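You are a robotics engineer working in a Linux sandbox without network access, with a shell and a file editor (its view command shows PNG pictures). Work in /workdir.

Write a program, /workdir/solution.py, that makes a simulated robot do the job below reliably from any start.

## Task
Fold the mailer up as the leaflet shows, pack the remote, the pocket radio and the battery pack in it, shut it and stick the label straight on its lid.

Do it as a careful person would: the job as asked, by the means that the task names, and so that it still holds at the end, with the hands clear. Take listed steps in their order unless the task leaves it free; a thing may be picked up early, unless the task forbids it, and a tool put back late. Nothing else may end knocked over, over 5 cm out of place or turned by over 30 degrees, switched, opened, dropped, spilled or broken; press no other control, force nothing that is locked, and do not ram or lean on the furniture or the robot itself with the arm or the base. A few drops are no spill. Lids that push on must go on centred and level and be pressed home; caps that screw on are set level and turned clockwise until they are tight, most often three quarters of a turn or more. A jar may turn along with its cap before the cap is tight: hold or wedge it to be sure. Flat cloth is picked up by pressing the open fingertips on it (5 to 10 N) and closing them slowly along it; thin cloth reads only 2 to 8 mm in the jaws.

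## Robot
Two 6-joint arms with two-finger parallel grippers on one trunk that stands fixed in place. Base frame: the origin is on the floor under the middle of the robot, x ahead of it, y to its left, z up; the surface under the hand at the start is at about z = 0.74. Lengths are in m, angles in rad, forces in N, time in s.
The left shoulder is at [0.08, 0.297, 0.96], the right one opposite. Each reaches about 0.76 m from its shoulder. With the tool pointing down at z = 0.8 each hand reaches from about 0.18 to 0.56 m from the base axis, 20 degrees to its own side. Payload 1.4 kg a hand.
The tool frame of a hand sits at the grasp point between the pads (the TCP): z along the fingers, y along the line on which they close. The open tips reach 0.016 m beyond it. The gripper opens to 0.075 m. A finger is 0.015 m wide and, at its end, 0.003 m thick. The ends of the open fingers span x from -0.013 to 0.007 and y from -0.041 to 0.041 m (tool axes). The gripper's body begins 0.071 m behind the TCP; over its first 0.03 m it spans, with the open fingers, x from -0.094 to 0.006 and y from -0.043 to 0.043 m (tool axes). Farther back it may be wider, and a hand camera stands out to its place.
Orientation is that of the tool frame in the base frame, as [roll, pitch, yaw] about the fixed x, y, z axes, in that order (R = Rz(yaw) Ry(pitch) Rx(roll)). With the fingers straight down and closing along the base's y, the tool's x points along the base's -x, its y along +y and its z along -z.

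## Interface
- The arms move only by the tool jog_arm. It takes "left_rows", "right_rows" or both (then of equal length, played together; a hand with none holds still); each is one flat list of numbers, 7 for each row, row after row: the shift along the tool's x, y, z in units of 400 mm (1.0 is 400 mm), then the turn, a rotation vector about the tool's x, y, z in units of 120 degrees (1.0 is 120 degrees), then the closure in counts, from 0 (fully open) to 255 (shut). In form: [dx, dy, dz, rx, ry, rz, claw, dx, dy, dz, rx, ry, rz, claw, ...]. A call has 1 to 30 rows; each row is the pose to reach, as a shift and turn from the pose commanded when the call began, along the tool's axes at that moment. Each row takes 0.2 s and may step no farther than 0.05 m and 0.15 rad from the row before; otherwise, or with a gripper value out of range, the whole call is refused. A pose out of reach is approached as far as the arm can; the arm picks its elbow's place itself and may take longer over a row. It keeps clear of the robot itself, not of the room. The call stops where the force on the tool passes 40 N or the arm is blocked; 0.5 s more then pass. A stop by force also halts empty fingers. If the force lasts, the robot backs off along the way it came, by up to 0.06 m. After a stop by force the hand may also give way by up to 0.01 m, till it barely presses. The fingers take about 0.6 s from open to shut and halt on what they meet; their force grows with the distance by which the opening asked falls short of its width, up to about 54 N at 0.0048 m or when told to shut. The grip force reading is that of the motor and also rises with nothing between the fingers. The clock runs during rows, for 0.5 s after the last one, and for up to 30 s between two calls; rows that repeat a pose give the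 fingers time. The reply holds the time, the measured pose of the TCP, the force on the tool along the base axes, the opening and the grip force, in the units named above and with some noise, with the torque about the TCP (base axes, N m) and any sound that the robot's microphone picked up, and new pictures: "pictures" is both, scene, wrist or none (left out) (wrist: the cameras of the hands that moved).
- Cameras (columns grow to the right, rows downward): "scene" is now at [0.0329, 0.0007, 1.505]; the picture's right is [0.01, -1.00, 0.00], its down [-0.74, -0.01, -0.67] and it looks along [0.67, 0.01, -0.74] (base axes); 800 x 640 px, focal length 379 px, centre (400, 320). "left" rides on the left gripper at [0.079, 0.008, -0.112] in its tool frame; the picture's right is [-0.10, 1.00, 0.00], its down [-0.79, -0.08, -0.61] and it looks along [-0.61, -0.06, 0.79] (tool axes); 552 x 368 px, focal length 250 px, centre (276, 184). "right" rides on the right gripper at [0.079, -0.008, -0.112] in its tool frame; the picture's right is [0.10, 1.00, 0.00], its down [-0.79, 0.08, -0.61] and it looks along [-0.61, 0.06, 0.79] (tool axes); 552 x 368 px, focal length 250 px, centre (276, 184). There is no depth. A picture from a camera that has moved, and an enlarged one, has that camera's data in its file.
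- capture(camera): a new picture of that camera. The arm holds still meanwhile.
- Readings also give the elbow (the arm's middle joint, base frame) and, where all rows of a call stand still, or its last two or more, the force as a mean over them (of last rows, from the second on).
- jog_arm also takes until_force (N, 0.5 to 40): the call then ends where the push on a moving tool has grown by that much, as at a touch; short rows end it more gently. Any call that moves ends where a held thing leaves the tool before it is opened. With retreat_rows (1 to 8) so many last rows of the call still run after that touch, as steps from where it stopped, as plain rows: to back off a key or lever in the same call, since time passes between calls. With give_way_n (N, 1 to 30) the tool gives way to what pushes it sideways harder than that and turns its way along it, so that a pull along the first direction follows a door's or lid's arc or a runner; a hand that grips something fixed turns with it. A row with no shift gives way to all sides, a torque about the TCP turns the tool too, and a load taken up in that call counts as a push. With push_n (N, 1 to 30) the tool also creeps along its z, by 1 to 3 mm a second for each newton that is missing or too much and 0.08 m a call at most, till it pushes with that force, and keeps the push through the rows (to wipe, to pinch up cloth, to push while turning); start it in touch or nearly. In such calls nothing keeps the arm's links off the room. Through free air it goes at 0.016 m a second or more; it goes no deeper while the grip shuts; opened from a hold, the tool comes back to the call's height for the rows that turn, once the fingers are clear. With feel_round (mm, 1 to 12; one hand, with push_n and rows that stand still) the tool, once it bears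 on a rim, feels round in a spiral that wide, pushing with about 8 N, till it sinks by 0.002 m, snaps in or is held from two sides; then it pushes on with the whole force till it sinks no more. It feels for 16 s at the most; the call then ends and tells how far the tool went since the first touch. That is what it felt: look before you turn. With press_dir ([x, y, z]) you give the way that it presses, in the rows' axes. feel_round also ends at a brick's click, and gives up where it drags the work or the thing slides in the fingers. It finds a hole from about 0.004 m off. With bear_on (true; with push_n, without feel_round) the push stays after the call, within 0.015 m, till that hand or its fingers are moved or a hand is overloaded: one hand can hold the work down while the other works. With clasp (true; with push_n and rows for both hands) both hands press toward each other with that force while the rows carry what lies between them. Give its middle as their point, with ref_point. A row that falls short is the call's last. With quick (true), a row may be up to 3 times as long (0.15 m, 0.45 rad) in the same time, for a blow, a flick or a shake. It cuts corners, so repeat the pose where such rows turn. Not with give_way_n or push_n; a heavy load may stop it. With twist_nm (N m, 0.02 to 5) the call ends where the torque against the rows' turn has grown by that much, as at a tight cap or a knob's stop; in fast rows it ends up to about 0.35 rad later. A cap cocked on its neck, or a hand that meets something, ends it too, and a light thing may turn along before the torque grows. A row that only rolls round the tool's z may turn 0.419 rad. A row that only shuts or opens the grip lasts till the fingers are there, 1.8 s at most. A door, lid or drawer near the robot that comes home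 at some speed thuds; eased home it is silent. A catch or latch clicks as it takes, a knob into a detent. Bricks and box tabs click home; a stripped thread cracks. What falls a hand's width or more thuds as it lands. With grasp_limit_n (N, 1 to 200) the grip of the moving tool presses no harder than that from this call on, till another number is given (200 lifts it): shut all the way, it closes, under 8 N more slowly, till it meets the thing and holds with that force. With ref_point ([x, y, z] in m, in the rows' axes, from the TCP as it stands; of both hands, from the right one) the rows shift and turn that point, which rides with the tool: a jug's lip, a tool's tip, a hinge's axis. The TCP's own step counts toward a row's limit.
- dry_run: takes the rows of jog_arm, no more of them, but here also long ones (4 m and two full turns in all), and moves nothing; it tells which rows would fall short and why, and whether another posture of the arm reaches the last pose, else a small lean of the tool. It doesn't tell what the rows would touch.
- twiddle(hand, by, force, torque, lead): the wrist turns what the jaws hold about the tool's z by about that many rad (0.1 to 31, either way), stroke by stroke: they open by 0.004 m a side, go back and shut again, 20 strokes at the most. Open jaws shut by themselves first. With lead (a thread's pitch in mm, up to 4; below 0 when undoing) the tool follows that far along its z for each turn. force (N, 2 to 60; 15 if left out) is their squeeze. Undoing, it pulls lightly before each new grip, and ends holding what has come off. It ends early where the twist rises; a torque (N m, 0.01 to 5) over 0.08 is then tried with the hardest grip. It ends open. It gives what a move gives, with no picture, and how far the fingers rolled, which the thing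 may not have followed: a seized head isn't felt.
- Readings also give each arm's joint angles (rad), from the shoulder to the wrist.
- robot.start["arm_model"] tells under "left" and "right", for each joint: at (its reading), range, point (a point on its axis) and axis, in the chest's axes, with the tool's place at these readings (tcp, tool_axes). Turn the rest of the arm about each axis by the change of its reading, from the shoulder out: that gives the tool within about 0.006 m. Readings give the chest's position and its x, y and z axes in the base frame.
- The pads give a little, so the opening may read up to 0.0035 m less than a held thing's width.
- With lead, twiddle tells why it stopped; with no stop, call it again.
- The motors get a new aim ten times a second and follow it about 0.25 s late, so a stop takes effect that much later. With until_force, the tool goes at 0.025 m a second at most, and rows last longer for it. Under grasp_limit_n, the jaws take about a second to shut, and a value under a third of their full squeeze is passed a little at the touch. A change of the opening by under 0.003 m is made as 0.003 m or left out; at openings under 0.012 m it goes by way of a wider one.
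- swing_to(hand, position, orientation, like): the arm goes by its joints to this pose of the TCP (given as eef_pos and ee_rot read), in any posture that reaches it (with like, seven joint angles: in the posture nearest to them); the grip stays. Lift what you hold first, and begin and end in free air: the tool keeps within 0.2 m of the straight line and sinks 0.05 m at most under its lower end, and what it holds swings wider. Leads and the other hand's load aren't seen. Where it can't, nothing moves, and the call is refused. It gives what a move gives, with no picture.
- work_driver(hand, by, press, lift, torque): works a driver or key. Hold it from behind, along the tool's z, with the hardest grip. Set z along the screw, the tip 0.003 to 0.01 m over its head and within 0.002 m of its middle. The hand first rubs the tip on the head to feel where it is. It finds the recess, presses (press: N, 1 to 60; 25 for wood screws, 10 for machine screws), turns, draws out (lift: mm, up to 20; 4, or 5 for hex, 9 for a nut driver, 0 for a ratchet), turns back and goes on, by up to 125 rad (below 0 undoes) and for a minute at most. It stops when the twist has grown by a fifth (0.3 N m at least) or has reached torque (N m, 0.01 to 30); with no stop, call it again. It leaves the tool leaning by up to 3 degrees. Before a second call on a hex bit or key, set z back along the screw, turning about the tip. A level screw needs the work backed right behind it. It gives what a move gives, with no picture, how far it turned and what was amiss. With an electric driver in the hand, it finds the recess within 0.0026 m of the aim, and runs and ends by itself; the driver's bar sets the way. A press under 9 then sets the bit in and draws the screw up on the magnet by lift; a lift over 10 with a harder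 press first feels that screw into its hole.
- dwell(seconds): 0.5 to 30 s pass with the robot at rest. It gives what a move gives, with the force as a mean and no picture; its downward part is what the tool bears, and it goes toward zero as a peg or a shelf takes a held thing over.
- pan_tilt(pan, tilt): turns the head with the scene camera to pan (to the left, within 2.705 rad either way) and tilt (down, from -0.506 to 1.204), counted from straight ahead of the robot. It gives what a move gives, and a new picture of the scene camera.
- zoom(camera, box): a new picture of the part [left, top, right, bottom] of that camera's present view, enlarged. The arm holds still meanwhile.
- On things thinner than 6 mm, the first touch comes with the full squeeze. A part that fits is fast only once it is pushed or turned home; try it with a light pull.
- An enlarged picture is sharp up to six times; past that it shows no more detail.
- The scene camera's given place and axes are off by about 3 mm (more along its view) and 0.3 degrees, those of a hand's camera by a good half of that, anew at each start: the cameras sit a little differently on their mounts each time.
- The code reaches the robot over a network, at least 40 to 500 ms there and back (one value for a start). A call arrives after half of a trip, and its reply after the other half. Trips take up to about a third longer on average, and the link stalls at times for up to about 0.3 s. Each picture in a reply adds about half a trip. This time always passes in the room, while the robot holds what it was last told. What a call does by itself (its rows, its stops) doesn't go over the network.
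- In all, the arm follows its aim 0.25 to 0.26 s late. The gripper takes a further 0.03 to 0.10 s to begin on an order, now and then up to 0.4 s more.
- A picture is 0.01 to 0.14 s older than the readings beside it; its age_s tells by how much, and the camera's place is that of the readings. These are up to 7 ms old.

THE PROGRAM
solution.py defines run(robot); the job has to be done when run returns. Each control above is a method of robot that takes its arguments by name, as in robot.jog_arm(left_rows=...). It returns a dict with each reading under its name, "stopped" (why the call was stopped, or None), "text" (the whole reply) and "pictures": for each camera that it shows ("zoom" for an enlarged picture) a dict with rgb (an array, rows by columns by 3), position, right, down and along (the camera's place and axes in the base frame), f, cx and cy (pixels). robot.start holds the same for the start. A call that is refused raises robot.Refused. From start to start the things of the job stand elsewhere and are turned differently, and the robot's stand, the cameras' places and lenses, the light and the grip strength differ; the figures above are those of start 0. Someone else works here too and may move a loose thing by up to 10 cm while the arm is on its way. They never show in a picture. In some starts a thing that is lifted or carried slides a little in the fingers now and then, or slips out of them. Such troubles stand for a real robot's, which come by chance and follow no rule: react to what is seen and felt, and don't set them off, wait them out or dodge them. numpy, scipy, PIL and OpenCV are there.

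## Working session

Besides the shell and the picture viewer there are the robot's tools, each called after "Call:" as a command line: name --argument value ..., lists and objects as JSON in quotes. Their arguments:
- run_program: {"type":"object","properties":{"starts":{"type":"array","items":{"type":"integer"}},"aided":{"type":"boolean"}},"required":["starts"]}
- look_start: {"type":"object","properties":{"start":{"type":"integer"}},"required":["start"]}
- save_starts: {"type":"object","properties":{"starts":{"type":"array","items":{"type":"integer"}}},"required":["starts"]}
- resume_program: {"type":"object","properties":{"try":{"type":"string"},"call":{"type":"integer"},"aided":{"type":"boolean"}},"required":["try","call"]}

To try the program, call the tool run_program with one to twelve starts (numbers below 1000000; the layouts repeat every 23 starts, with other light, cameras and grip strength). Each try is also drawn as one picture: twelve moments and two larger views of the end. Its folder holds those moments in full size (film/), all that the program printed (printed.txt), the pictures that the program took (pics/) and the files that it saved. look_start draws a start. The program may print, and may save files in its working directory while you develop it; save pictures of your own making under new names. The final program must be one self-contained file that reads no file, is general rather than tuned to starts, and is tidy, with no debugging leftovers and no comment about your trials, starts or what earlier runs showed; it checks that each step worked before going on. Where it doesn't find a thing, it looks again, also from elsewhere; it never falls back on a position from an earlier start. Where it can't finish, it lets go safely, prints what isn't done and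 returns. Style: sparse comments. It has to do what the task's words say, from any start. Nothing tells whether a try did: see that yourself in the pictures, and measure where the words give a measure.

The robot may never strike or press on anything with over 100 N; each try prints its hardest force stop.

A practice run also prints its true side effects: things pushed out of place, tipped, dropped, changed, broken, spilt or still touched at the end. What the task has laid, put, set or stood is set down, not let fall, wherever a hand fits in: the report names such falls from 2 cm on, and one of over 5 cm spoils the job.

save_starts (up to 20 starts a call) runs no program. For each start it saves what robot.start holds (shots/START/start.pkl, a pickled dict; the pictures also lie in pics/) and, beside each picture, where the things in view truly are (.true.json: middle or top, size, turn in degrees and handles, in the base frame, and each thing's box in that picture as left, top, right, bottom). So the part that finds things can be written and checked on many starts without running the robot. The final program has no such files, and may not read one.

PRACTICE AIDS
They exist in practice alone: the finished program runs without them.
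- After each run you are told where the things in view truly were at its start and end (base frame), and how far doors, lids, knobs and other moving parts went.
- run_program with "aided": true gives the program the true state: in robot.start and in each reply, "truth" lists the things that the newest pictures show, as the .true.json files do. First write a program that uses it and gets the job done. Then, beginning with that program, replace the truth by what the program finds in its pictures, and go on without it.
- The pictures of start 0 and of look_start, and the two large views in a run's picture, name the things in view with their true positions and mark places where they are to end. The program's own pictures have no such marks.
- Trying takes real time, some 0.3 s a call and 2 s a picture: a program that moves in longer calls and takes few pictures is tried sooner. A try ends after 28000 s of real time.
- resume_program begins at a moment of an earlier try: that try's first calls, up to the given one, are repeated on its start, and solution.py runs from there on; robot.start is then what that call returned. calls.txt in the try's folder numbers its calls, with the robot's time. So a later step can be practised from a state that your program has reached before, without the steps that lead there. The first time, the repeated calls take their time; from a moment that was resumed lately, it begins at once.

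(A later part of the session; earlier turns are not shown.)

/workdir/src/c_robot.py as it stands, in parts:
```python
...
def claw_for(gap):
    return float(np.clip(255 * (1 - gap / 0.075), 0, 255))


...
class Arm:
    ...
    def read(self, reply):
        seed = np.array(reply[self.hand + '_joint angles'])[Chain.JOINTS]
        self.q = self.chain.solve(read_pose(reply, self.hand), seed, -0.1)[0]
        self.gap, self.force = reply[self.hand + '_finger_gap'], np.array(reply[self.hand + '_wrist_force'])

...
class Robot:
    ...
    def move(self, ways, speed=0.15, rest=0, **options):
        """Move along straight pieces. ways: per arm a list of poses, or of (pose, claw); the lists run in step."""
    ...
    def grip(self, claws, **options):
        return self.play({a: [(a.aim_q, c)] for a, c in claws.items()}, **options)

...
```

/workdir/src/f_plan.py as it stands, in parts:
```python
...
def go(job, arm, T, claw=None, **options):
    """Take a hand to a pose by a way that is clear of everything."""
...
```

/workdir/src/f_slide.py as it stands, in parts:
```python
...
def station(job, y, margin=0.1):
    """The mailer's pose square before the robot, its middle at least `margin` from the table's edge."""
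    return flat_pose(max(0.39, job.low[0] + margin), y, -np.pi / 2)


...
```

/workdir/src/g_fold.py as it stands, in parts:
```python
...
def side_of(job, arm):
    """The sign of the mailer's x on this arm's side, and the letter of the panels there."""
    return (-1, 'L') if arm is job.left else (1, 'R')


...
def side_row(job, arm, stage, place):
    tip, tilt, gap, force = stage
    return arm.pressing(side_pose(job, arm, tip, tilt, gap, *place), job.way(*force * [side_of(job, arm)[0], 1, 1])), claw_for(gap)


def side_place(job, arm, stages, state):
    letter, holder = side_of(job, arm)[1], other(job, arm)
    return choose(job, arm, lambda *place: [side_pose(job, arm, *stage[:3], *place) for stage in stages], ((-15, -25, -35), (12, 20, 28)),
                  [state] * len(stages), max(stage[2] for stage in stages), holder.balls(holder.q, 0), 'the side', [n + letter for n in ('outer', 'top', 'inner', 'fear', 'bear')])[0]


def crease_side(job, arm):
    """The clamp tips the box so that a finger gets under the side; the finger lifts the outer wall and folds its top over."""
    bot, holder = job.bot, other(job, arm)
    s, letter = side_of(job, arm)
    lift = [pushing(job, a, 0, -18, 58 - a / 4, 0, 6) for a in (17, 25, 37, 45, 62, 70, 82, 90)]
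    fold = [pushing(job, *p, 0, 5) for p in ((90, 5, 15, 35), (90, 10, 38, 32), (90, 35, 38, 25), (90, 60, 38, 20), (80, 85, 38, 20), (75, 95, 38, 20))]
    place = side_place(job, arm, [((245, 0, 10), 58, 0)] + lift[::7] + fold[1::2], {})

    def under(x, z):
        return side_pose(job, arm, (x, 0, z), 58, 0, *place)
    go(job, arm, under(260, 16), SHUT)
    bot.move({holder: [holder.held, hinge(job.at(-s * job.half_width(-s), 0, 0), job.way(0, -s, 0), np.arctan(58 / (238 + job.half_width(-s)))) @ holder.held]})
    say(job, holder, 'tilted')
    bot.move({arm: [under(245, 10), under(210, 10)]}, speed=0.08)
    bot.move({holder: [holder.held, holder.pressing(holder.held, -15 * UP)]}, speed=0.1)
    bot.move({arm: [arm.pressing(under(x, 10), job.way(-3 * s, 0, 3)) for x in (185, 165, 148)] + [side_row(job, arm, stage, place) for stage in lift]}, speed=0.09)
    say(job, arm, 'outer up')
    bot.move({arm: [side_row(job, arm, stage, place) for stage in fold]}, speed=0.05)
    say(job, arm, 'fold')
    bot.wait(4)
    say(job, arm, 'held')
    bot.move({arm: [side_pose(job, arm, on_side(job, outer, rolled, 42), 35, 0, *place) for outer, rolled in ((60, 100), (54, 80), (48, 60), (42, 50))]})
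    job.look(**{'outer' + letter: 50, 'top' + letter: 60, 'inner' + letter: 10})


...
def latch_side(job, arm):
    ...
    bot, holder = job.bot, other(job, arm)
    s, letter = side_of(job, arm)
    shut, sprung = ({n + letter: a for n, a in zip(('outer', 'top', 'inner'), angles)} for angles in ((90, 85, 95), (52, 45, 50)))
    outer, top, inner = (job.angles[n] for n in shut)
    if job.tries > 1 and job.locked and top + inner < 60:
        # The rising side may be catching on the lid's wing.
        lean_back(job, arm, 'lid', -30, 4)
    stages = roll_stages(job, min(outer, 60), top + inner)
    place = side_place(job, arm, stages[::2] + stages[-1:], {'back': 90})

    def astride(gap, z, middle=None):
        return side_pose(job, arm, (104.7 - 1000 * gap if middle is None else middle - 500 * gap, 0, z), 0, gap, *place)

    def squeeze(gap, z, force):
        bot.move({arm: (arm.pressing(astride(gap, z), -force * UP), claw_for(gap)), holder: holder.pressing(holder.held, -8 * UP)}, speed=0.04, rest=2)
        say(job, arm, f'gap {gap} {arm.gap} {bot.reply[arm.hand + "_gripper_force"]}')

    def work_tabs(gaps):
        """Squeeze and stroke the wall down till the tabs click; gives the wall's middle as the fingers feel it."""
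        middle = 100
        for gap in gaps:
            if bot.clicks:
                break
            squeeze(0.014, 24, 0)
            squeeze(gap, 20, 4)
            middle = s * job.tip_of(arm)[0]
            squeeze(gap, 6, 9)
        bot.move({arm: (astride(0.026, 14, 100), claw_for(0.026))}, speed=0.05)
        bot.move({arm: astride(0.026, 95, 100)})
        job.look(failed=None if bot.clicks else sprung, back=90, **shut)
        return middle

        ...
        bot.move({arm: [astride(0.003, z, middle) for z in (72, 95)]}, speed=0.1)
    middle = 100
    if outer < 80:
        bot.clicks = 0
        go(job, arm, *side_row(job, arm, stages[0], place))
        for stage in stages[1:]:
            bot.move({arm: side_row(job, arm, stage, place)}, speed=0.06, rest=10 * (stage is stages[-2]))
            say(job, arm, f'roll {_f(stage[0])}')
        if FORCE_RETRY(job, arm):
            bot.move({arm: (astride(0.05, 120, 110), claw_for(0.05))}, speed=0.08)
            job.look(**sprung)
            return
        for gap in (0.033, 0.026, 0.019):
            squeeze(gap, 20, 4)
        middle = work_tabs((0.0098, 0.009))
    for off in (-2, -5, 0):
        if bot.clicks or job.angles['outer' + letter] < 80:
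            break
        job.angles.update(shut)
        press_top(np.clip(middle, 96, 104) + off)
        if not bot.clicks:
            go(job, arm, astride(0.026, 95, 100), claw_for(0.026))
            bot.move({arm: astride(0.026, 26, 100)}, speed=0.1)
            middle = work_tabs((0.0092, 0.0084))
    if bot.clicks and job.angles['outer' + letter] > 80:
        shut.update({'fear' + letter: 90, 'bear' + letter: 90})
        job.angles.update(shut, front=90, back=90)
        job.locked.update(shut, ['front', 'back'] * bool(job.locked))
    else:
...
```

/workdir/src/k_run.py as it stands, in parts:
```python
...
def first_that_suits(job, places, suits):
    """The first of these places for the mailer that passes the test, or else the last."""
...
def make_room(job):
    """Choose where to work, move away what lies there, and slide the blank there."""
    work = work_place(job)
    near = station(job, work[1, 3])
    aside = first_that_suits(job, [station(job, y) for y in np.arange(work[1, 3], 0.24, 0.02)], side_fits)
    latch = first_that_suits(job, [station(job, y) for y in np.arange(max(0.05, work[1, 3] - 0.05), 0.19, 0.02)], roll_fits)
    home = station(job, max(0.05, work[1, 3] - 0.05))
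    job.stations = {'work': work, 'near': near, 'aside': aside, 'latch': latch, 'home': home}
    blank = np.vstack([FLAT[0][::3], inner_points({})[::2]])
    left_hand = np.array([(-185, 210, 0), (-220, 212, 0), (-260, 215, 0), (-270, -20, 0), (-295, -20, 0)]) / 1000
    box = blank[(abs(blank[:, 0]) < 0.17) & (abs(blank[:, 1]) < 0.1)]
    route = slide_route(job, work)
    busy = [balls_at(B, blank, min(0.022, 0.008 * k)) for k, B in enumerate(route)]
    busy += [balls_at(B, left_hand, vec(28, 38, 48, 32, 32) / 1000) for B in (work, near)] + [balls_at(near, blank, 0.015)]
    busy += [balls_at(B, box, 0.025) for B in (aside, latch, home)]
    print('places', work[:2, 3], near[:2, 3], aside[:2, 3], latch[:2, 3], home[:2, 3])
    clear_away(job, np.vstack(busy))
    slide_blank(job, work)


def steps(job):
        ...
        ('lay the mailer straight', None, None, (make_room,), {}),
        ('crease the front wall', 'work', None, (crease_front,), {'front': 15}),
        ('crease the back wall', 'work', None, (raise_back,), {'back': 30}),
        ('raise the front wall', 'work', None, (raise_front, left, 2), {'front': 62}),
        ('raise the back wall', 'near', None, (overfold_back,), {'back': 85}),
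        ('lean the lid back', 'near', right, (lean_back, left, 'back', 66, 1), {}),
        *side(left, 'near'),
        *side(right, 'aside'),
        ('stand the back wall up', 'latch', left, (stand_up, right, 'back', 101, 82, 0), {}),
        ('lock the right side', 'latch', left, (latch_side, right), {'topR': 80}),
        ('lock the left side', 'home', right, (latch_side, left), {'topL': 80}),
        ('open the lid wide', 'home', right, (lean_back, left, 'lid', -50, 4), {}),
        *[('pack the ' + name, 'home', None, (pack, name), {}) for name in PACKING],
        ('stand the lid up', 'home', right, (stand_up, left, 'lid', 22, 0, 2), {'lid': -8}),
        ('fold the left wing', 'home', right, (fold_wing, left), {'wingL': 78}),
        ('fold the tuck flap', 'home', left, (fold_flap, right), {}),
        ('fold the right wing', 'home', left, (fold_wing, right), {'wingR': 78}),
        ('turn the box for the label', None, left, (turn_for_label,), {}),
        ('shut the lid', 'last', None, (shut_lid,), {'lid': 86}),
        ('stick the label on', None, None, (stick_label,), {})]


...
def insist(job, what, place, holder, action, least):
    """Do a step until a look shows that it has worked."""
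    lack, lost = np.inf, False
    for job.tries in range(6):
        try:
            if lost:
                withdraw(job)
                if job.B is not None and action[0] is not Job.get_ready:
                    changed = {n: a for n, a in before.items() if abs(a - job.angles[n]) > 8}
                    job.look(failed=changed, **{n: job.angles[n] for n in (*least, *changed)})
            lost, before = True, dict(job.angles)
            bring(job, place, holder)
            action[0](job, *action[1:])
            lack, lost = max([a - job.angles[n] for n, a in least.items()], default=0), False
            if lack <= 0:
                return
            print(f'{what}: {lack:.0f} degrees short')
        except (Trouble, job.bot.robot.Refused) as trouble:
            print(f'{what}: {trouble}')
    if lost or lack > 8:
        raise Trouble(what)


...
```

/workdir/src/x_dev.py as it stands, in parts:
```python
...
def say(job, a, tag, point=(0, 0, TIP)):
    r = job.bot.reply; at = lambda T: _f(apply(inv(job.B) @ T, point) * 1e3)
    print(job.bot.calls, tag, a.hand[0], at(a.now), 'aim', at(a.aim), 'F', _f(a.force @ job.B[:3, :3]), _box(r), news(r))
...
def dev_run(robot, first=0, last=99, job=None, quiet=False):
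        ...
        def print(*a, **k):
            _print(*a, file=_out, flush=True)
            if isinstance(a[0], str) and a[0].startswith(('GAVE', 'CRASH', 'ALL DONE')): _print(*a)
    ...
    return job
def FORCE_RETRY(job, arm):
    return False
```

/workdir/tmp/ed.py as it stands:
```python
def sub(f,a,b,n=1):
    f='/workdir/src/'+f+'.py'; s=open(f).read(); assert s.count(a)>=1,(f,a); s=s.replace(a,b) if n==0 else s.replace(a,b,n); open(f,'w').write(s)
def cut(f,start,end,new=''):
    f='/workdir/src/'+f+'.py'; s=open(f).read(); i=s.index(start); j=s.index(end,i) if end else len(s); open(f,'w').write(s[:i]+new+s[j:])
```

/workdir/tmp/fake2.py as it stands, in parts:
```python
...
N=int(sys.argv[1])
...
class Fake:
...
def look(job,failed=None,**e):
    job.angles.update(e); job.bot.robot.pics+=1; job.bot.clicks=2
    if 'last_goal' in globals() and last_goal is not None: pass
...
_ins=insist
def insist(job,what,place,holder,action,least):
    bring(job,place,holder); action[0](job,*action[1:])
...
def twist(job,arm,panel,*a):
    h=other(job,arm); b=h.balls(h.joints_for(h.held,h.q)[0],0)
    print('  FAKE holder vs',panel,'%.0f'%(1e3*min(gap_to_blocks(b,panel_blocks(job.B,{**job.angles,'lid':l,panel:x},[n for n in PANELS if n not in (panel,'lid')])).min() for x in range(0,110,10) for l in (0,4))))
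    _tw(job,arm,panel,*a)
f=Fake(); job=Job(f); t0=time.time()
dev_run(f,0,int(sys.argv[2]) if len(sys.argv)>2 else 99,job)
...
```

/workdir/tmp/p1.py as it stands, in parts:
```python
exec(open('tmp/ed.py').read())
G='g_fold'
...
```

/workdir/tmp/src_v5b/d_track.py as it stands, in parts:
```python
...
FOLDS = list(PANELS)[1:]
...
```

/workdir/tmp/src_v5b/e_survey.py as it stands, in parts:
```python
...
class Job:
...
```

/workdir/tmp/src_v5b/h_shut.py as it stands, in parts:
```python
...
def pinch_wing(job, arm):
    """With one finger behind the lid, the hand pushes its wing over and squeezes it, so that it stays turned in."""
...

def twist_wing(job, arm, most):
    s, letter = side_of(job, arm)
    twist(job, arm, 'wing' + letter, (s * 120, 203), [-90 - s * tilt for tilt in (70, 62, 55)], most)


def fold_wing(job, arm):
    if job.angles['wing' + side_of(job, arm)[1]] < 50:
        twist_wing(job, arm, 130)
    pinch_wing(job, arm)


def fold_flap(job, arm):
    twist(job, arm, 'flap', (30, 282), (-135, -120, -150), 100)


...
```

```bash
cd /workdir && cat > tmp/p2.py <<'E'
exec(open('tmp/ed.py').read())
K='k_run'
sub(K,"""    latch = first_that_suits(job, [station(job, y) for y in np.arange(max(0.05, work[1, 3] - 0.05), 0.19, 0.02)], roll_fits)
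    home = station(job, max(0.05, work[1, 3] - 0.05))
    job.stations = {'work': work, 'near': near, 'aside': aside, 'latch': latch, 'home': home}
""","""    home = first_that_suits(job, [station(job, y) for y in np.arange(max(0.05, work[1, 3] - 0.05), 0.19, 0.01)], roll_fits)
    job.stations = {'work': work, 'near': near, 'aside': aside, 'home': home}
""")
sub(K,"(aside, latch, home)","(aside, home)")
sub(K,"latch[:2, 3], ","")
sub(K,"'latch', left","'home', left",0)
cut('h_shut','def twist_wing','def fold_flap','''def fold_wing(job, arm):
    s, letter = side_of(job, arm)
    if job.angles['wing' + letter] < 50:
        twist(job, arm, 'wing' + letter, (s * 120, 203), [-90 - s * tilt for tilt in (70, 62, 55)], 130)
    pinch_wing(job, arm)


''')
E
python3 tmp/p2.py; cat > tmp/fall.sh <<'E'
#!/bin/bash
# dry-run all layouts into /tmp/fake/N.txt
mkdir -p /tmp/fake; for s in ${@:-0 1 2 3 4 5 6 7 8 9 10 11}; do echo $s; done | xargs -P2 -I{} sh -c 'OMP_NUM_THREADS=1 OPENBLAS_NUM_THREADS=1 python3 /workdir/tmp/fake2.py {} > /tmp/fake/{}.txt 2>&1'
for s in ${@:-0 1 2 3 4 5 6 7 8 9 10 11}; do echo "#### $s"; awk '/^== STEP/{st=$3} /holder vs/{next} /   call /{if(seen[st]++)next} /places|DREW|GAVE|CRASH|Error|FAKE|sim time|go |room -(1[2-9]|[2-9][0-9])|arms -[3-9]|arms -[1-9][0-9]|things -|stand -[1-9][0-9]|joint [01] /{print st":"$0}' /tmp/fake/$s.txt | cut -c1-150; done
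E
(time tmp/fall.sh 0 1 12 15) 2>&1 | cut -c1-170; grep -A28 "STEP 14" /tmp/fake/1.txt | cut -c1-150;  grep -A5 "STEP 15" /tmp/fake/1.txt | cut -c1-150; grep "the side" /tmp/fake/{0,12,15}.txt
```

```text
#### 0
1:places [0.39 0.03] [0.39 0.03] [0.39 0.19] [0.39 0.05]
5:   call 72 rows 8 ['right'] joint 75 arms 363 stand 104 things -0 <<<<<<
18:  choose the radio l [0.0, 0.0, 0.0, 34.0, -1.0, 0.0] room -12 slack 0.54 outerL:-12@3/body12 topL:-11@3/body12 fearL:-8@3/body12 innerL:-6@3/body1
26:sim time 881 calls 348 looks 39 cpu 33
#### 1
1:places [0.39 0.13] [0.39 0.13] [0.39 0.23] [0.39 0.14]
5:   call 73 rows 9 ['right'] joint 55 arms 353 stand 25 things -27 <<<<<<
12:   call 135 rows 12 ['right'] joint 45 arms 141 stand 53 things -5 <<<<<<
23:  choose a wing r [55.0, 0.0] room -12 slack 0.70 flap:-12@1/fin10
26:sim time 896 calls 350 looks 37 cpu 30
#### 12
1:places [0.475 0.   ] [0.43 0.  ] [0.43 0.  ] [0.43 0.05]
26:sim time 842 calls 327 looks 38 cpu 29
#### 15
1:places [0.487 0.03 ] [0.442 0.03 ] [0.442 0.19 ] [0.442 0.05 ]
5:   call 88 rows 8 ['right'] joint 72 arms 334 stand 197 things -35 <<<<<<
25:   call 336 rows 10 ['left'] joint 39 arms -6 stand 60 things 133 <<<<<<
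26:sim time 927 calls 366 looks 41 cpu 33

real	1m7.580s
user	2m2.252s
sys	0m3.515s
== STEP 14 lock the right side
  choose the side r [-15.0, 28.0] room 19 slack 0.74
== STEP 15 lock the left side
  choose the side l [-15.0, 28.0] room 12 slack 0.60
== STEP 16 open the lid wide
  choose the lid l [115.0, 65.0, 0.0] room 14 slack 0.40
== STEP 17 pack the remote
  choose the remote l [0.0, 0.0, 0.0, 0.0, -1.0, 0.0] room 1 slack 0.32 lid:1@3/fin12 innerR:1@3/fin13 topR:2@3/fin13
  SET remote [0.427 0.14 ]
== STEP 18 pack the radio
  choose the radio l [0.0, 0.0, 0.0, 12.0, -1.0, 0.0] room -7 slack 0.48 lid:-7@3/arm7 flap:-6@3/arm7 wingR:2@3/arm7
  SET radio [0.371 0.112]
== STEP 19 pack the battery pack
  choose the battery pack l [3.0, 0.0, 0.0, 34.0, -1.0, 0.0] room -10 slack 0.37 topL:-10@3/fin15 innerL:-9@3/fin15 wingL:-8@3/arm7 outerL:-6@3/fin15
  SET battery pack [0.369 0.192]
== STEP 20 stand the lid up
  choose the lid l [165.0, 40.0, 45.0] room -8 slack 0.36 wingL:-8@1/fin12 flap:-7@1/fin14 lid:-2@1/fin8
== STEP 21 fold the left wing
  FAKE holder vs wingL 54
  choose a fold of the lid l [-35.0, -1.0] room 23 slack 0.19
  choose a wing l [55.0, 180.0] room 8 slack 0.24
== STEP 22 fold the tuck flap
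  FAKE holder vs flap 7
  choose a fold of the lid r [-135.0, 1.0] room 44 slack 0.40
== STEP 23 fold the right wing
  FAKE holder vs wingR 32
  choose a fold of the lid r [-160.0, 1.0] room 4 slack 0.39
  choose a wing r [55.0, 0.0] room -12 slack 0.70 flap:-12@1/fin10
== STEP 24 turn the box for the label
== STEP 15 lock the left side
  choose the side l [-15.0, 28.0] room 12 slack 0.60
== STEP 16 open the lid wide
  choose the lid l [115.0, 65.0, 0.0] room 14 slack 0.40
== STEP 17 pack the remote
  choose the remote l [0.0, 0.0, 0.0, 0.0, -1.0, 0.0] room 1 slack 0.32 lid:1@3/fin12 innerR:1@3/fin13 topR:2@3/fin13
/tmp/fake/0.txt:  choose the side l [-15.0, 12.0] room 13 slack 0.54
/tmp/fake/0.txt:  choose the side r [-15.0, 12.0] room 13 slack 0.62
/tmp/fake/0.txt:  choose the side r [-15.0, 28.0] room 19 slack 0.66
/tmp/fake/0.txt:  choose the side l [-15.0, 28.0] room 12 slack 0.64
/tmp/fake/12.txt:  choose the side l [-35.0, 12.0] room 6 slack 0.53
/tmp/fake/12.txt:  choose the side r [-15.0, 12.0] room 13 slack 0.52
/tmp/fake/12.txt:  choose the side r [-15.0, 28.0] room 19 slack 0.83
/tmp/fake/12.txt:  choose the side l [-15.0, 28.0] room 12 slack 0.69
/tmp/fake/15.txt:  choose the side l [-15.0, 12.0] room 8 slack 0.54
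/tmp/fake/15.txt:  choose the side r [-15.0, 12.0] room 13 slack 0.60
/tmp/fake/15.txt:  choose the side r [-15.0, 28.0] room 19 slack 0.83
/tmp/fake/15.txt:  choose the side l [-15.0, 28.0] room 12 slack 0.69
```

```bash
cd /workdir && cat > tmp/p3.py <<'E'
exec(open('tmp/ed.py').read())
G='g_fold'
sub(G,"""    bot.move({arm: [side_row(job, arm, stage, place) for stage in fold]}, speed=0.05)
    say(job, arm, 'fold')
""","""    for stage in fold:
        bot.move({arm: side_row(job, arm, stage, place)}, speed=0.06)
    say(job, arm, 'fold')
""")
sub(G,"side_place(job, arm, stages[::2] + stages[-1:], {'back': 90})","side_place(job, arm, stages[::2] + [((80, 0, 25), 0, 0.026)], {'back': 90})")
sub(G,"""            squeeze(gap, 6, 9)
""","""            squeeze(gap, 6, 9)
            bot.grip({arm: claw_for(0.014)})
""")
sub(G,"""        if FORCE_RETRY(job, arm):
            bot.move({arm: (astride(0.05, 120, 110), claw_for(0.05))}, speed=0.08)
            job.look(**sprung)
            return
        for gap in (0.033, 0.026, 0.019):
            squeeze(gap, 20, 4)
""","""        for gap in (0.033, 0.026, 0.019):
            squeeze(gap, 20, 4)
            if FORCE_RETRY(job, arm, gap):
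                bot.move({arm: (astride(0.06, 60, 100), claw_for(0.06))}, speed=0.08)
                bot.move({arm: astride(0.06, 120, 100)}, speed=0.08)
                job.look(**sprung)
                job.angles['top' + letter] = min(job.angles['top' + letter], 70)
                return
""")
sub('x_dev',"def FORCE_RETRY(job, arm):","def FORCE_RETRY(job, arm, gap):")
E
python3 tmp/p3.py; sed -n '/^def latch_side/,/^def by_faces/p' src/g_fold.py; cat src/d_track.py
```

```text
def latch_side(job, arm):
    """The open fingers straddle the side, roll the inner wall down and work its tabs into the slots."""
    bot, holder = job.bot, other(job, arm)
    s, letter = side_of(job, arm)
    shut, sprung = ({n + letter: a for n, a in zip(('outer', 'top', 'inner'), angles)} for angles in ((90, 85, 95), (52, 45, 50)))
    outer, top, inner = (job.angles[n] for n in shut)
    if job.tries > 1 and job.locked and top + inner < 60:
        # The rising side may be catching on the lid's wing.
        lean_back(job, arm, 'lid', -30, 4)
    stages = roll_stages(job, min(outer, 60), top + inner)
    place = side_place(job, arm, stages[::2] + [((80, 0, 25), 0, 0.026)], {'back': 90})

    def astride(gap, z, middle=None):
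        return side_pose(job, arm, (104.7 - 1000 * gap if middle is None else middle - 500 * gap, 0, z), 0, gap, *place)

    def squeeze(gap, z, force):
        bot.move({arm: (arm.pressing(astride(gap, z), -force * UP), claw_for(gap)), holder: holder.pressing(holder.held, -8 * UP)}, speed=0.04, rest=2)
        say(job, arm, f'gap {gap} {arm.gap} {bot.reply[arm.hand + "_gripper_force"]}')

    def work_tabs(gaps):
        """Squeeze and stroke the wall down till the tabs click; gives the wall's middle as the fingers feel it."""
        middle = 100
        for gap in gaps:
            if bot.clicks:
                break
            squeeze(0.014, 24, 0)
            squeeze(gap, 20, 4)
            middle = s * job.tip_of(arm)[0]
            squeeze(gap, 6, 9)
            bot.grip({arm: claw_for(0.014)})
        bot.move({arm: (astride(0.026, 14, 100), claw_for(0.026))}, speed=0.05)
        bot.move({arm: astride(0.026, 95, 100)})
        job.look(failed=None if bot.clicks else sprung, back=90, **shut)
        return middle

    def press_top(middle):
        go(job, arm, astride(0.003, 88, middle), claw_for(0.003))
        bot.move({arm: astride(0.003, 76, middle)}, speed=0.06)
        bot.settle({arm: astride(0.003, 76, middle)}, 0.0015, 1)
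        bot.move({arm: [arm.pressing(astride(0.003, 70, middle), -force * UP) for force in (2, 18)]}, speed=0.06, rest=4)
        say(job, arm, 'top pressed')
        bot.move({arm: [astride(0.003, z, middle) for z in (72, 95)]}, speed=0.1)
    middle = 100
    if outer < 80:
        bot.clicks = 0
        go(job, arm, *side_row(job, arm, stages[0], place))
        for stage in stages[1:]:
            bot.move({arm: side_row(job, arm, stage, place)}, speed=0.06, rest=10 * (stage is stages[-2]))
            say(job, arm, f'roll {_f(stage[0])}')
        for gap in (0.033, 0.026, 0.019):
            squeeze(gap, 20, 4)
            if FORCE_RETRY(job, arm, gap):
                bot.move({arm: (astride(0.06, 60, 100), claw_for(0.06))}, speed=0.08)
                bot.move({arm: astride(0.06, 120, 100)}, speed=0.08)
                job.look(**sprung)
                job.angles['top' + letter] = min(job.angles['top' + letter], 70)
                return
        middle = work_tabs((0.0098, 0.009))
    for off in (-2, -5, 0):
        if bot.clicks or job.angles['outer' + letter] < 80:
            break
        job.angles.update(shut)
        press_top(np.clip(middle, 96, 104) + off)
        if not bot.clicks:
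            go(job, arm, astride(0.026, 95, 100), claw_for(0.026))
            bot.move({arm: astride(0.026, 26, 100)}, speed=0.1)
            middle = work_tabs((0.0092, 0.0084))
    if bot.clicks and job.angles['outer' + letter] > 80:
        shut.update({'fear' + letter: 90, 'bear' + letter: 90})
        job.angles.update(shut, front=90, back=90)
        job.locked.update(shut, ['front', 'back'] * bool(job.locked))
    else:
        job.angles['top' + letter] = min(job.angles['top' + letter], 70)


def by_faces(job, panel, state, point, direction, flip, back=0):


# ---------------------------------------------------------------- following the mailer's folds
FOLDS = list(PANELS)[1:]
FLUTED = 0.06
RIM_POINTS, RIM_NORMALS, RIM_IS_CUT = (np.concatenate([r[i] for r in RIMS.values()]) for i in range(3))
RIM_PANEL = np.concatenate([[k] * len(r[0]) for k, r in enumerate(RIMS.values())])
PLATES = [np.array([(*p, z) for p in panel[3] for z in (0, CARD)]) for panel in PANELS.values()]


def hangs_on(name, fold):
    return name is not None and (name == fold or hangs_on(PANELS[name][0], fold))


CARRIES = np.array([[hangs_on(name, fold) for fold in FOLDS] for name in PANELS])
LEVER = np.array([np.linalg.norm(np.cross(RIM_POINTS[CARRIES[RIM_PANEL, k]] - PANELS[n][1], PANELS[n][2]), axis=1).max() for k, n in enumerate(FOLDS)])


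class Tracker:
    """Fits the mailer to one picture, by its outline and by the flutes that show in its cut edges.

    A state is the mailer's x, y and yaw, followed by the angle of each fold in rad."""

    def __init__(self, view, mask, middle):
        self.view, self.mask = view, mask
        self.scale = view.f / np.linalg.norm(middle - view.T[:3, 3])
        self.colour = looks_like(view, 'card')
        self.card = self.colour * (1 - mask)
        light = cv2.GaussianBlur(tints(view)[1], (0, 0), 0.0003 * self.scale)
        a, b = (cv2.Sobel(light, cv2.CV_32F, *d) * self.scale / 8000 for d in ((1, 0), (0, 1)))
        aa, bb, ab = (cv2.GaussianBlur(m, (0, 0), 0.0013 * self.scale) for m in (a * a, b * b, a * b))
        self.flutes = np.sqrt(np.maximum((aa + bb) / 2 - np.hypot((aa - bb) / 2, ab), 0)) * (cv2.blur(self.colour, (5, 5)) > -0.3)

    def frames(self, x):
        return np.array(list(panel_frames(flat_pose(*x[:3]), dict(zip(FOLDS, np.degrees(x[3:])))).values()))

    def shape(self, F):
        shape = np.zeros(self.card.shape, np.uint8)
        for T, plate in zip(F, PLATES):
            cv2.fillConvexPoly(shape, cv2.convexHull(np.round(8 * self.view.project(apply(T, plate))).astype(np.int32)), 1, shift=3)
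        return shape

    def rims(self, F):
        """Middles of the rims, their outward normals and the panels' normals."""
        R = F[RIM_PANEL, :3, :3]
        return np.einsum('nij,nj->ni', R, RIM_POINTS + CARD / 2 * UP) + F[RIM_PANEL, :3, 3], np.einsum('nij,nj->ni', R, RIM_NORMALS), R[:, :, 2]

    def in_view(self, uv):
        return (self.view.sample(self.mask, uv[:, None])[:, 0] < 0.01) & (uv > 4).all(1) & (uv < [self.view.w - 5, self.view.h - 5]).all(1)

    def open_cuts(self, F, P, N):
        """Which rim points lie on cut edges that face the camera and are not hidden."""
        eye = self.view.T[:3, 3]
        rays = P - eye
        rays /= np.linalg.norm(rays, axis=1)[:, None]
        index = np.flatnonzero(RIM_IS_CUT & ((N * rays).sum(1) < -0.45) & self.in_view(self.view.project(P)))
        for k, (T, panel) in enumerate(zip(F, PANELS.values())):
            start, along = (P[index] - T[:3, 3]) @ T[:3, :3], rays[index] @ T[:3, :3]
            back = (start[:, 2] - CARD / 2) / (along[:, 2] + 1e-9)
            hit = start[:, :2] - back[:, None] * along[:, :2]
            index = index[~((back > 0.003) & (RIM_PANEL[index] != k) & (hit > panel[3].min(0)).all(1) & (hit < panel[3].max(0)).all(1))]
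        return index

    def score(self, x):
        """How well a state fits, in square millimetres of the picture."""
        F = self.frames(x)
        shape = self.shape(F)
        P, N, _ = self.rims(F)
        uv = self.view.project(P[self.open_cuts(F, P, N)])
        flutes = (np.minimum(self.view.sample(self.flutes, uv[:, None]) / FLUTED, 1) - 0.4).sum() if len(uv) else 0
        return cv2.mean(self.card, shape)[0] * cv2.countNonZero(shape) * (1000 / self.scale) ** 2 + 50 * flutes

    def locate(self, x, reach, turns):
        """Shift and turn the whole mailer to where its outline fits best."""
        k = 0.003 * self.scale
        pad, best = int(reach / 0.003), (-np.inf, x)
        card = cv2.copyMakeBorder(cv2.resize(self.card, None, fx=1 / k, fy=1 / k, interpolation=cv2.INTER_AREA), *[pad] * 4, cv2.BORDER_CONSTANT, value=0)
        distance = np.hypot(*np.mgrid[-pad:pad + 1, -pad:pad + 1])
        middle = self.view.project(vec(*x[:2], TABLE + 0.03))
        for turn in turns:
            y = x + np.r_[0, 0, turn, 0 * x[3:]]
            shape = cv2.resize(self.shape(self.frames(y)).astype(np.float32), None, fx=1 / k, fy=1 / k, interpolation=cv2.INTER_AREA)
            _, value, _, cell = cv2.minMaxLoc(cv2.matchTemplate(card, shape, cv2.TM_CCORR) - 4 * distance - 100 * abs(turn))
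            y[:2] = self.view.on_plane(middle + k * (np.array(cell) - pad), TABLE + 0.03)[:2]
            best = max(best, (value, y), key=lambda b: b[0])
        return best[1]

    def scan(self, x, prior, spread):
        """Try each fold in turn over the angles that it may have."""
        for k in np.flatnonzero(spread[3:] * LEVER > 0.003) + 3:
            step = 0.004 / LEVER[k - 3]
            count = min(int(3 * spread[k] / step), 20)
            tries = np.repeat([x], 2 * count + 2, 0)
            tries[1:, k] = prior[k] + np.linspace(-3, 3, 2 * count + 1) * spread[k]
            x = max(tries, key=lambda y: self.score(y) - 25 * ((y[k] - prior[k]) / spread[k]) ** 2)
        return x

    def measure(self, x, reach):
        """For rim points: how far the picture's edge lies off (mm), whether one was found, and how they move with the state."""
        view, F = self.view, self.frames(x)
        P, N, U = self.rims(F)
        shape, along, rays = self.shape(F), np.cross(U, N), P - view.T[:3, 3]
        across = np.cross(along, rays)
        across /= np.linalg.norm(across, axis=1)[:, None]
        uv, n = image_normals(view, P, along, across)
        half = CARD / 2 * np.where(RIM_IS_CUT, abs((across * U).sum(1)), 0.8)[:, None] * self.scale
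        steps = np.arange(-reach, reach + 1e-6, 0.0004) * self.scale
        found = []
        for s in (-1, 1):
            beyond, within = (view.sample(shape, (uv + s * n * (half + d * self.scale))[:, None])[:, 0] for d in (0.0015, -0.0015))
            i = np.flatnonzero((beyond == 0) & (within == 1) & self.in_view(uv))
            if len(i):
                offset, strength = edge_search(view, self.colour, (uv + s * n * half)[i], s * n[i], reach * self.scale, self.mask)
                found.append((i, s * offset, strength > 0.7))
        i = self.open_cuts(F, P, N)
        if len(i):
            profile = view.sample(self.flutes, uv[i, None] + n[i, None] * steps[:, None]) * (1 - 0.3 * (steps / steps[-1]) ** 2)
            peak = profile.argmax(1)
            found.append((i, steps[peak], (profile.max(1) > 0.6 * FLUTED) & (peak > 0) & (peak < len(steps) - 1)))
        i, offset, seen = (np.concatenate(part) for part in zip(*found)) if found else (np.zeros(0, int),) * 3
        pivots, axes = (np.array([T[:3] @ np.r_[PANELS[name][k], k == 1] for T, name in zip(F[1:], FOLDS)]) for k in (1, 2))
        turning = np.einsum('nkj,nj->nk', np.cross(axes, P[i, None] - pivots), across[i]) * CARRIES[RIM_PANEL[i]]
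        J = np.c_[across[i, :2], np.cross(P[i] - F[0, :3, 3], across[i])[:, 2], turning]
        return 1000 * offset / self.scale, seen.astype(bool), 1000 * J

    def refine(self, x, prior, spread, reaches):
        """The fitted state, its uncertainty, and the share of the edges in view that fit it."""
        for reach in reaches:
            offset, seen, J = self.measure(x, reach)
            step = np.zeros(len(x))
            for _ in range(4):
                weight = seen / (1 + ((offset - J @ step) / (350 * reach)) ** 2) / 4
                H = J.T * weight @ J + np.diag(spread ** -2.0)
                step = np.linalg.solve(H, J.T @ (weight * offset) + (prior - x) / spread ** 2)
            x = x + step
        return x, np.sqrt(np.diag(np.linalg.inv(H))), np.sum(seen & (abs(offset - J @ step) < 1.6)) / (len(seen) + 10)

    def fit(self, prior, spread, reach=0.03, turns=(0, -0.05, 0.05)):
        """The best of several tries, from different first guesses: its score, and what `refine` tells."""
        def guesses():
            located = self.locate(prior, reach, turns)
            yield located
            yield prior
            yield self.locate(self.scan(located, prior, spread), reach, turns)
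            for d in ((0.01, 0), (-0.01, 0), (0, 0.01), (0, -0.01)):
                yield located + np.r_[d, 0 * prior[2:]]
        best = (-np.inf,)
        for k, x in enumerate(guesses()):
            for reaches in ((0.008, 0.006, 0.004), (0.005, 0.004, 0.003, 0.003)):
                x, doubt, share = self.refine(self.scan(x, prior, spread), prior, spread, reaches)
            best = max(best, (self.score(x) - 25 * np.sum(((x - prior) / spread) ** 2), x, doubt, share), key=lambda b: b[0])
            if best[3] > (0.88, 0.82, 0.75)[min(k, 2)]:
                break
        return best
```

```bash
cd /workdir && cat > tmp/p4.py <<'E'
exec(open('tmp/ed.py').read())
sub('g_fold',"""        go(job, arm, *side_row(job, arm, stages[0], place))
""","""        go(job, arm, *side_row(job, arm, stages[0], place))
        job.angles.update(shut)
""")
sub('k_run',"""                    changed = {n: a for n, a in before.items() if abs(a - job.angles[n]) > 8}
                    job.look(failed=changed, **{n: job.angles[n] for n in (*least, *changed)})
""","""                    look_again(job, before, least)
""")
sub('k_run',"def insist(job,",'''def look_again(job, before, least):
    """After a mishap, a step's folds may be as they were before it or as it should leave them."""
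    names = [n for n in FOLDS if n in least or abs(job.angles[n] - before[n]) > 8]
    job.look(failed={n: before[n] for n in names}, **{n: max(job.angles[n], least.get(n, -90) + 4) for n in names})


def insist(job,''')
E
python3 tmp/p4.py; cat > tmp/full2.py <<'E'
def FORCE_RETRY(job, arm, gap):
    p = job.things['feeder'][0][:2, 3]
    for x, y, hand, g in ((0.5216, -0.3628, 'left', 0.026), (0.62, -0.302, 'right', 0.026), (0.435, -0.469, 'right', 0.033), (0.588, -0.466, 'left', 0.019)):
        if job.tries == 0 and np.hypot(p[0] - x, p[1] - y) < 0.022 and arm.hand == hand and gap == g:
            print('FORCED RETRY')
            return True
def run(robot):
    dev_run(robot, quiet=True)
E
cat > tmp/fake3.py <<'E'
import sys
src=open('/workdir/tmp/fake2.py').read().split("f=Fake(); job=Job(f)")[0].replace('job.bot.clicks=2','job.bot.clicks=2*(job.bot.robot.pics%4==0)')
exec(src)
def FORCE_RETRY(job,arm,gap):
    if job.tries==0 and gap==0.026: job.tries=1; return True
_ls=latch_side
def latch_side(job,arm):
    job.tries=0; _ls(job,arm); print('  second'); _ls(job,arm); print(job.locked)
f=Fake(); job=Job(f); dev_run(f,0,16,job)
E
for s in 1 19; do (OMP_NUM_THREADS=1 python3 tmp/fake3.py $s | awk '/STEP 14/{p=1} p' | cut -c1-150 > /tmp/fake/r$s.txt &) ; done; sleep 45; cat /tmp/fake/r1.txt /tmp/fake/r19.txt; tmp/fall.sh 2 4 5 7 9 11 14 16 19 22
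```

```text
== STEP 14 lock the right side
  choose the side r [-15.0, 28.0] room 13 slack 0.74
  second
  choose the side r [-15.0, 28.0] room 4 slack 0.82
{'innerR', 'bearR', 'topR', 'outerR', 'fearR'}
== STEP 15 lock the left side
  choose the side l [-15.0, 28.0] room 12 slack 0.59
  second
  choose the side l [-15.0, 28.0] room 7 slack 0.48
{'fearL', 'innerR', 'back', 'bearR', 'topL', 'topR', 'front', 'bearL', 'innerL', 'outerL', 'outerR', 'fearR'}
== STEP 14 lock the right side
  choose the side r [-15.0, 28.0] room 13 slack 0.66
  second
  choose the side r [-25.0, 20.0] room 8 slack 0.65
{'innerR', 'topR', 'outerR', 'bearR', 'fearR'}
== STEP 15 lock the left side
  choose the side l [-15.0, 28.0] room 12 slack 0.64
  second
  choose the side l [-15.0, 28.0] room 7 slack 0.54
{'front', 'innerL', 'outerL', 'innerR', 'bearL', 'topR', 'fearL', 'topL', 'outerR', 'bearR', 'back', 'fearR'}
#### 2
1:places [0.382 0.   ] [0.39 0.  ] [0.39 0.06] [0.39 0.05]
23:  choose a wing r [55.0, 0.0] room -14 slack 0.63 flap:-14@1/fin10
26:sim time 907 calls 374 looks 36 cpu 30
#### 4
1:places [0.3887 0.06  ] [0.39 0.06] [0.39 0.14] [0.39 0.05]
4:  go left lack 3 ends [6, 10]
26:sim time 868 calls 352 looks 37 cpu 30
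#### 5
1:places [0.39 0.  ] [0.39 0.  ] [0.39 0.04] [0.39 0.05]
26:sim time 885 calls 363 looks 36 cpu 34
#### 7
1:places [0.39 0.  ] [0.39 0.  ] [0.39 0.06] [0.39 0.05]
23:  choose a wing r [55.0, 0.0] room -14 slack 0.63 flap:-14@1/fin10
26:   call 362 rows 5 ['right'] joint 61 arms -5 stand 64 things 279 <<<<<<
26:sim time 905 calls 375 looks 36 cpu 32
#### 9
1:places [0.427 0.   ] [0.39 0.  ] [0.39 0.08] [0.39 0.05]
5:   call 90 rows 8 ['right'] joint 57 arms 361 stand 155 things -0 <<<<<<
26:sim time 932 calls 385 looks 39 cpu 32
#### 11
1:places [0.424 0.   ] [0.39 0.  ] [0.39 0.02] [0.39 0.05]
26:GAVE UP a pose is out of the right arm's reach (-1, 0.352) ['insist:75', 'stick_label:2282', 'lay_label:2252', 'go_laden:1305', 'go:1253', 'note_mi
26:sim time 801 calls 337 looks 37 cpu 31
#### 14
1:places [0.424 0.   ] [0.39 0.  ] [0.39 0.  ] [0.39 0.05]
24:  choose the label r [0.0, 1.0, 40.0, 25.0] room -23 slack 0.06 stand:-23@4/arm8
26:sim time 913 calls 377 looks 38 cpu 35
#### 16
1:places [0.382 0.12 ] [0.39 0.12] [0.39 0.16] [0.39 0.07]
23:  choose a wing r [55.0, 0.0] room -14 slack 0.63 flap:-14@1/fin10
25:   call 347 rows 10 ['left'] joint 30 arms -3 stand 24 things 71 <<<<<<
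26:sim time 916 calls 379 looks 38 cpu 40
#### 19
1:places [0.421 0.   ] [0.39 0.  ] [0.39 0.04] [0.39 0.05]
18:  choose the radio l [0.0, 0.0, 0.0, 43.0, -1.0, 0.0] room -12 slack 0.59 topL:-12@3/body11 outerL:-11@3/body11 innerL:-9@3/body11 fearL:-8@3/body1
25:   call 321 rows 15 ['left'] joint 61 arms -3 stand 29 things 167 <<<<<<
26:sim time 872 calls 353 looks 38 cpu 35
#### 22
1:places [0.3837 0.06  ] [0.39 0.06] [0.39 0.22] [0.39 0.06]
5:   call 61 rows 8 ['right'] joint 37 arms 353 stand 138 things -6 <<<<<<
23:  choose a wing r [55.0, 0.0] room -14 slack 0.62 flap:-14@1/fin10
26:sim time 873 calls 351 looks 37 cpu 35
```

```bash
cd /workdir && grep -n "look_again" src/*.py; awk '/STEP 24/{p=1} p' /tmp/fake/11.txt | cut -c1-200; awk '/STEP 24/{p=1} p' /tmp/fake/14.txt | cut -c1-200; awk '/STEP 24/{p=1} p' /tmp/fake/7.txt | cut -c1-200
```

```text
src/k_run.py:146:def look_again(job, before, least):
src/k_run.py:160:                    look_again(job, before, least)
== STEP 24 turn the box for the label
  choose the label r [-15.0, -1.0, 40.0, 48.0] room 19 slack 0.32
== STEP 25 shut the lid
  choose the tuck flap l [0.0, 30.0, 0.0] room 14 slack 0.33
  choose the lid r [0.0, 30.0, 0.0] room 15 slack 0.69
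   call 322 rows 10 ['left'] joint 37 arms -2 stand 25 things 168 <<<<<<
== STEP 26 stick the label on
  choose the label r [-15.0, -1.0, 40.0, 48.0] room 19 slack 0.32
GAVE UP a pose is out of the right arm's reach (-1, 0.352) ['insist:75', 'stick_label:2282', 'lay_label:2252', 'go_laden:1305', 'go:1253', 'note_miss:543']
sim time 801 calls 337 looks 37 cpu 31
== STEP 24 turn the box for the label
  choose the label r [0.0, 1.0, 40.0, 25.0] room -23 slack 0.06 stand:-23@4/arm8
  choose the label r [0.0, 1.0, 40.0, 40.0] room 17 slack 0.30
   call 323 rows 4 ['left'] joint 14 arms 414 stand -6 things 257 <<<<<<
== STEP 25 shut the lid
  choose the tuck flap l [0.0, 30.0, 0.0] room 14 slack 0.68
  choose the lid r [0.0, 46.0, 0.0] room 11 slack 0.22
== STEP 26 stick the label on
  choose the label r [0.0, 1.0, 40.0, 40.0] room 17 slack 0.30
  choose a place to hold the mailer l [-20.0, 25.0, 180.0, 35.0, 0.0] room 21 slack 1.08
ALL DONE
sim time 913 calls 377 looks 38 cpu 35
== STEP 24 turn the box for the label
  choose the label r [-15.0, -1.0, 40.0, 48.0] room 19 slack 0.22
== STEP 25 shut the lid
  choose the tuck flap l [0.0, 30.0, 0.0] room 14 slack 0.30
  choose the lid r [0.0, 30.0, 0.0] room 15 slack 0.68
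   call 341 rows 10 ['left'] joint 33 arms -2 stand 24 things 232 <<<<<<
== STEP 26 stick the label on
  choose the label r [-15.0, -1.0, 40.0, 48.0] room 19 slack 0.22
  choose a place to hold the mailer l [-20.0, 25.0, 180.0, 35.0, 0.0] room 19 slack 1.01
   call 362 rows 5 ['right'] joint 61 arms -5 stand 64 things 279 <<<<<<
   call 363 rows 6 ['right'] joint 56 arms 1 stand 44 things 279 <<<<<<
ALL DONE
sim time 905 calls 375 looks 36 cpu 32
```

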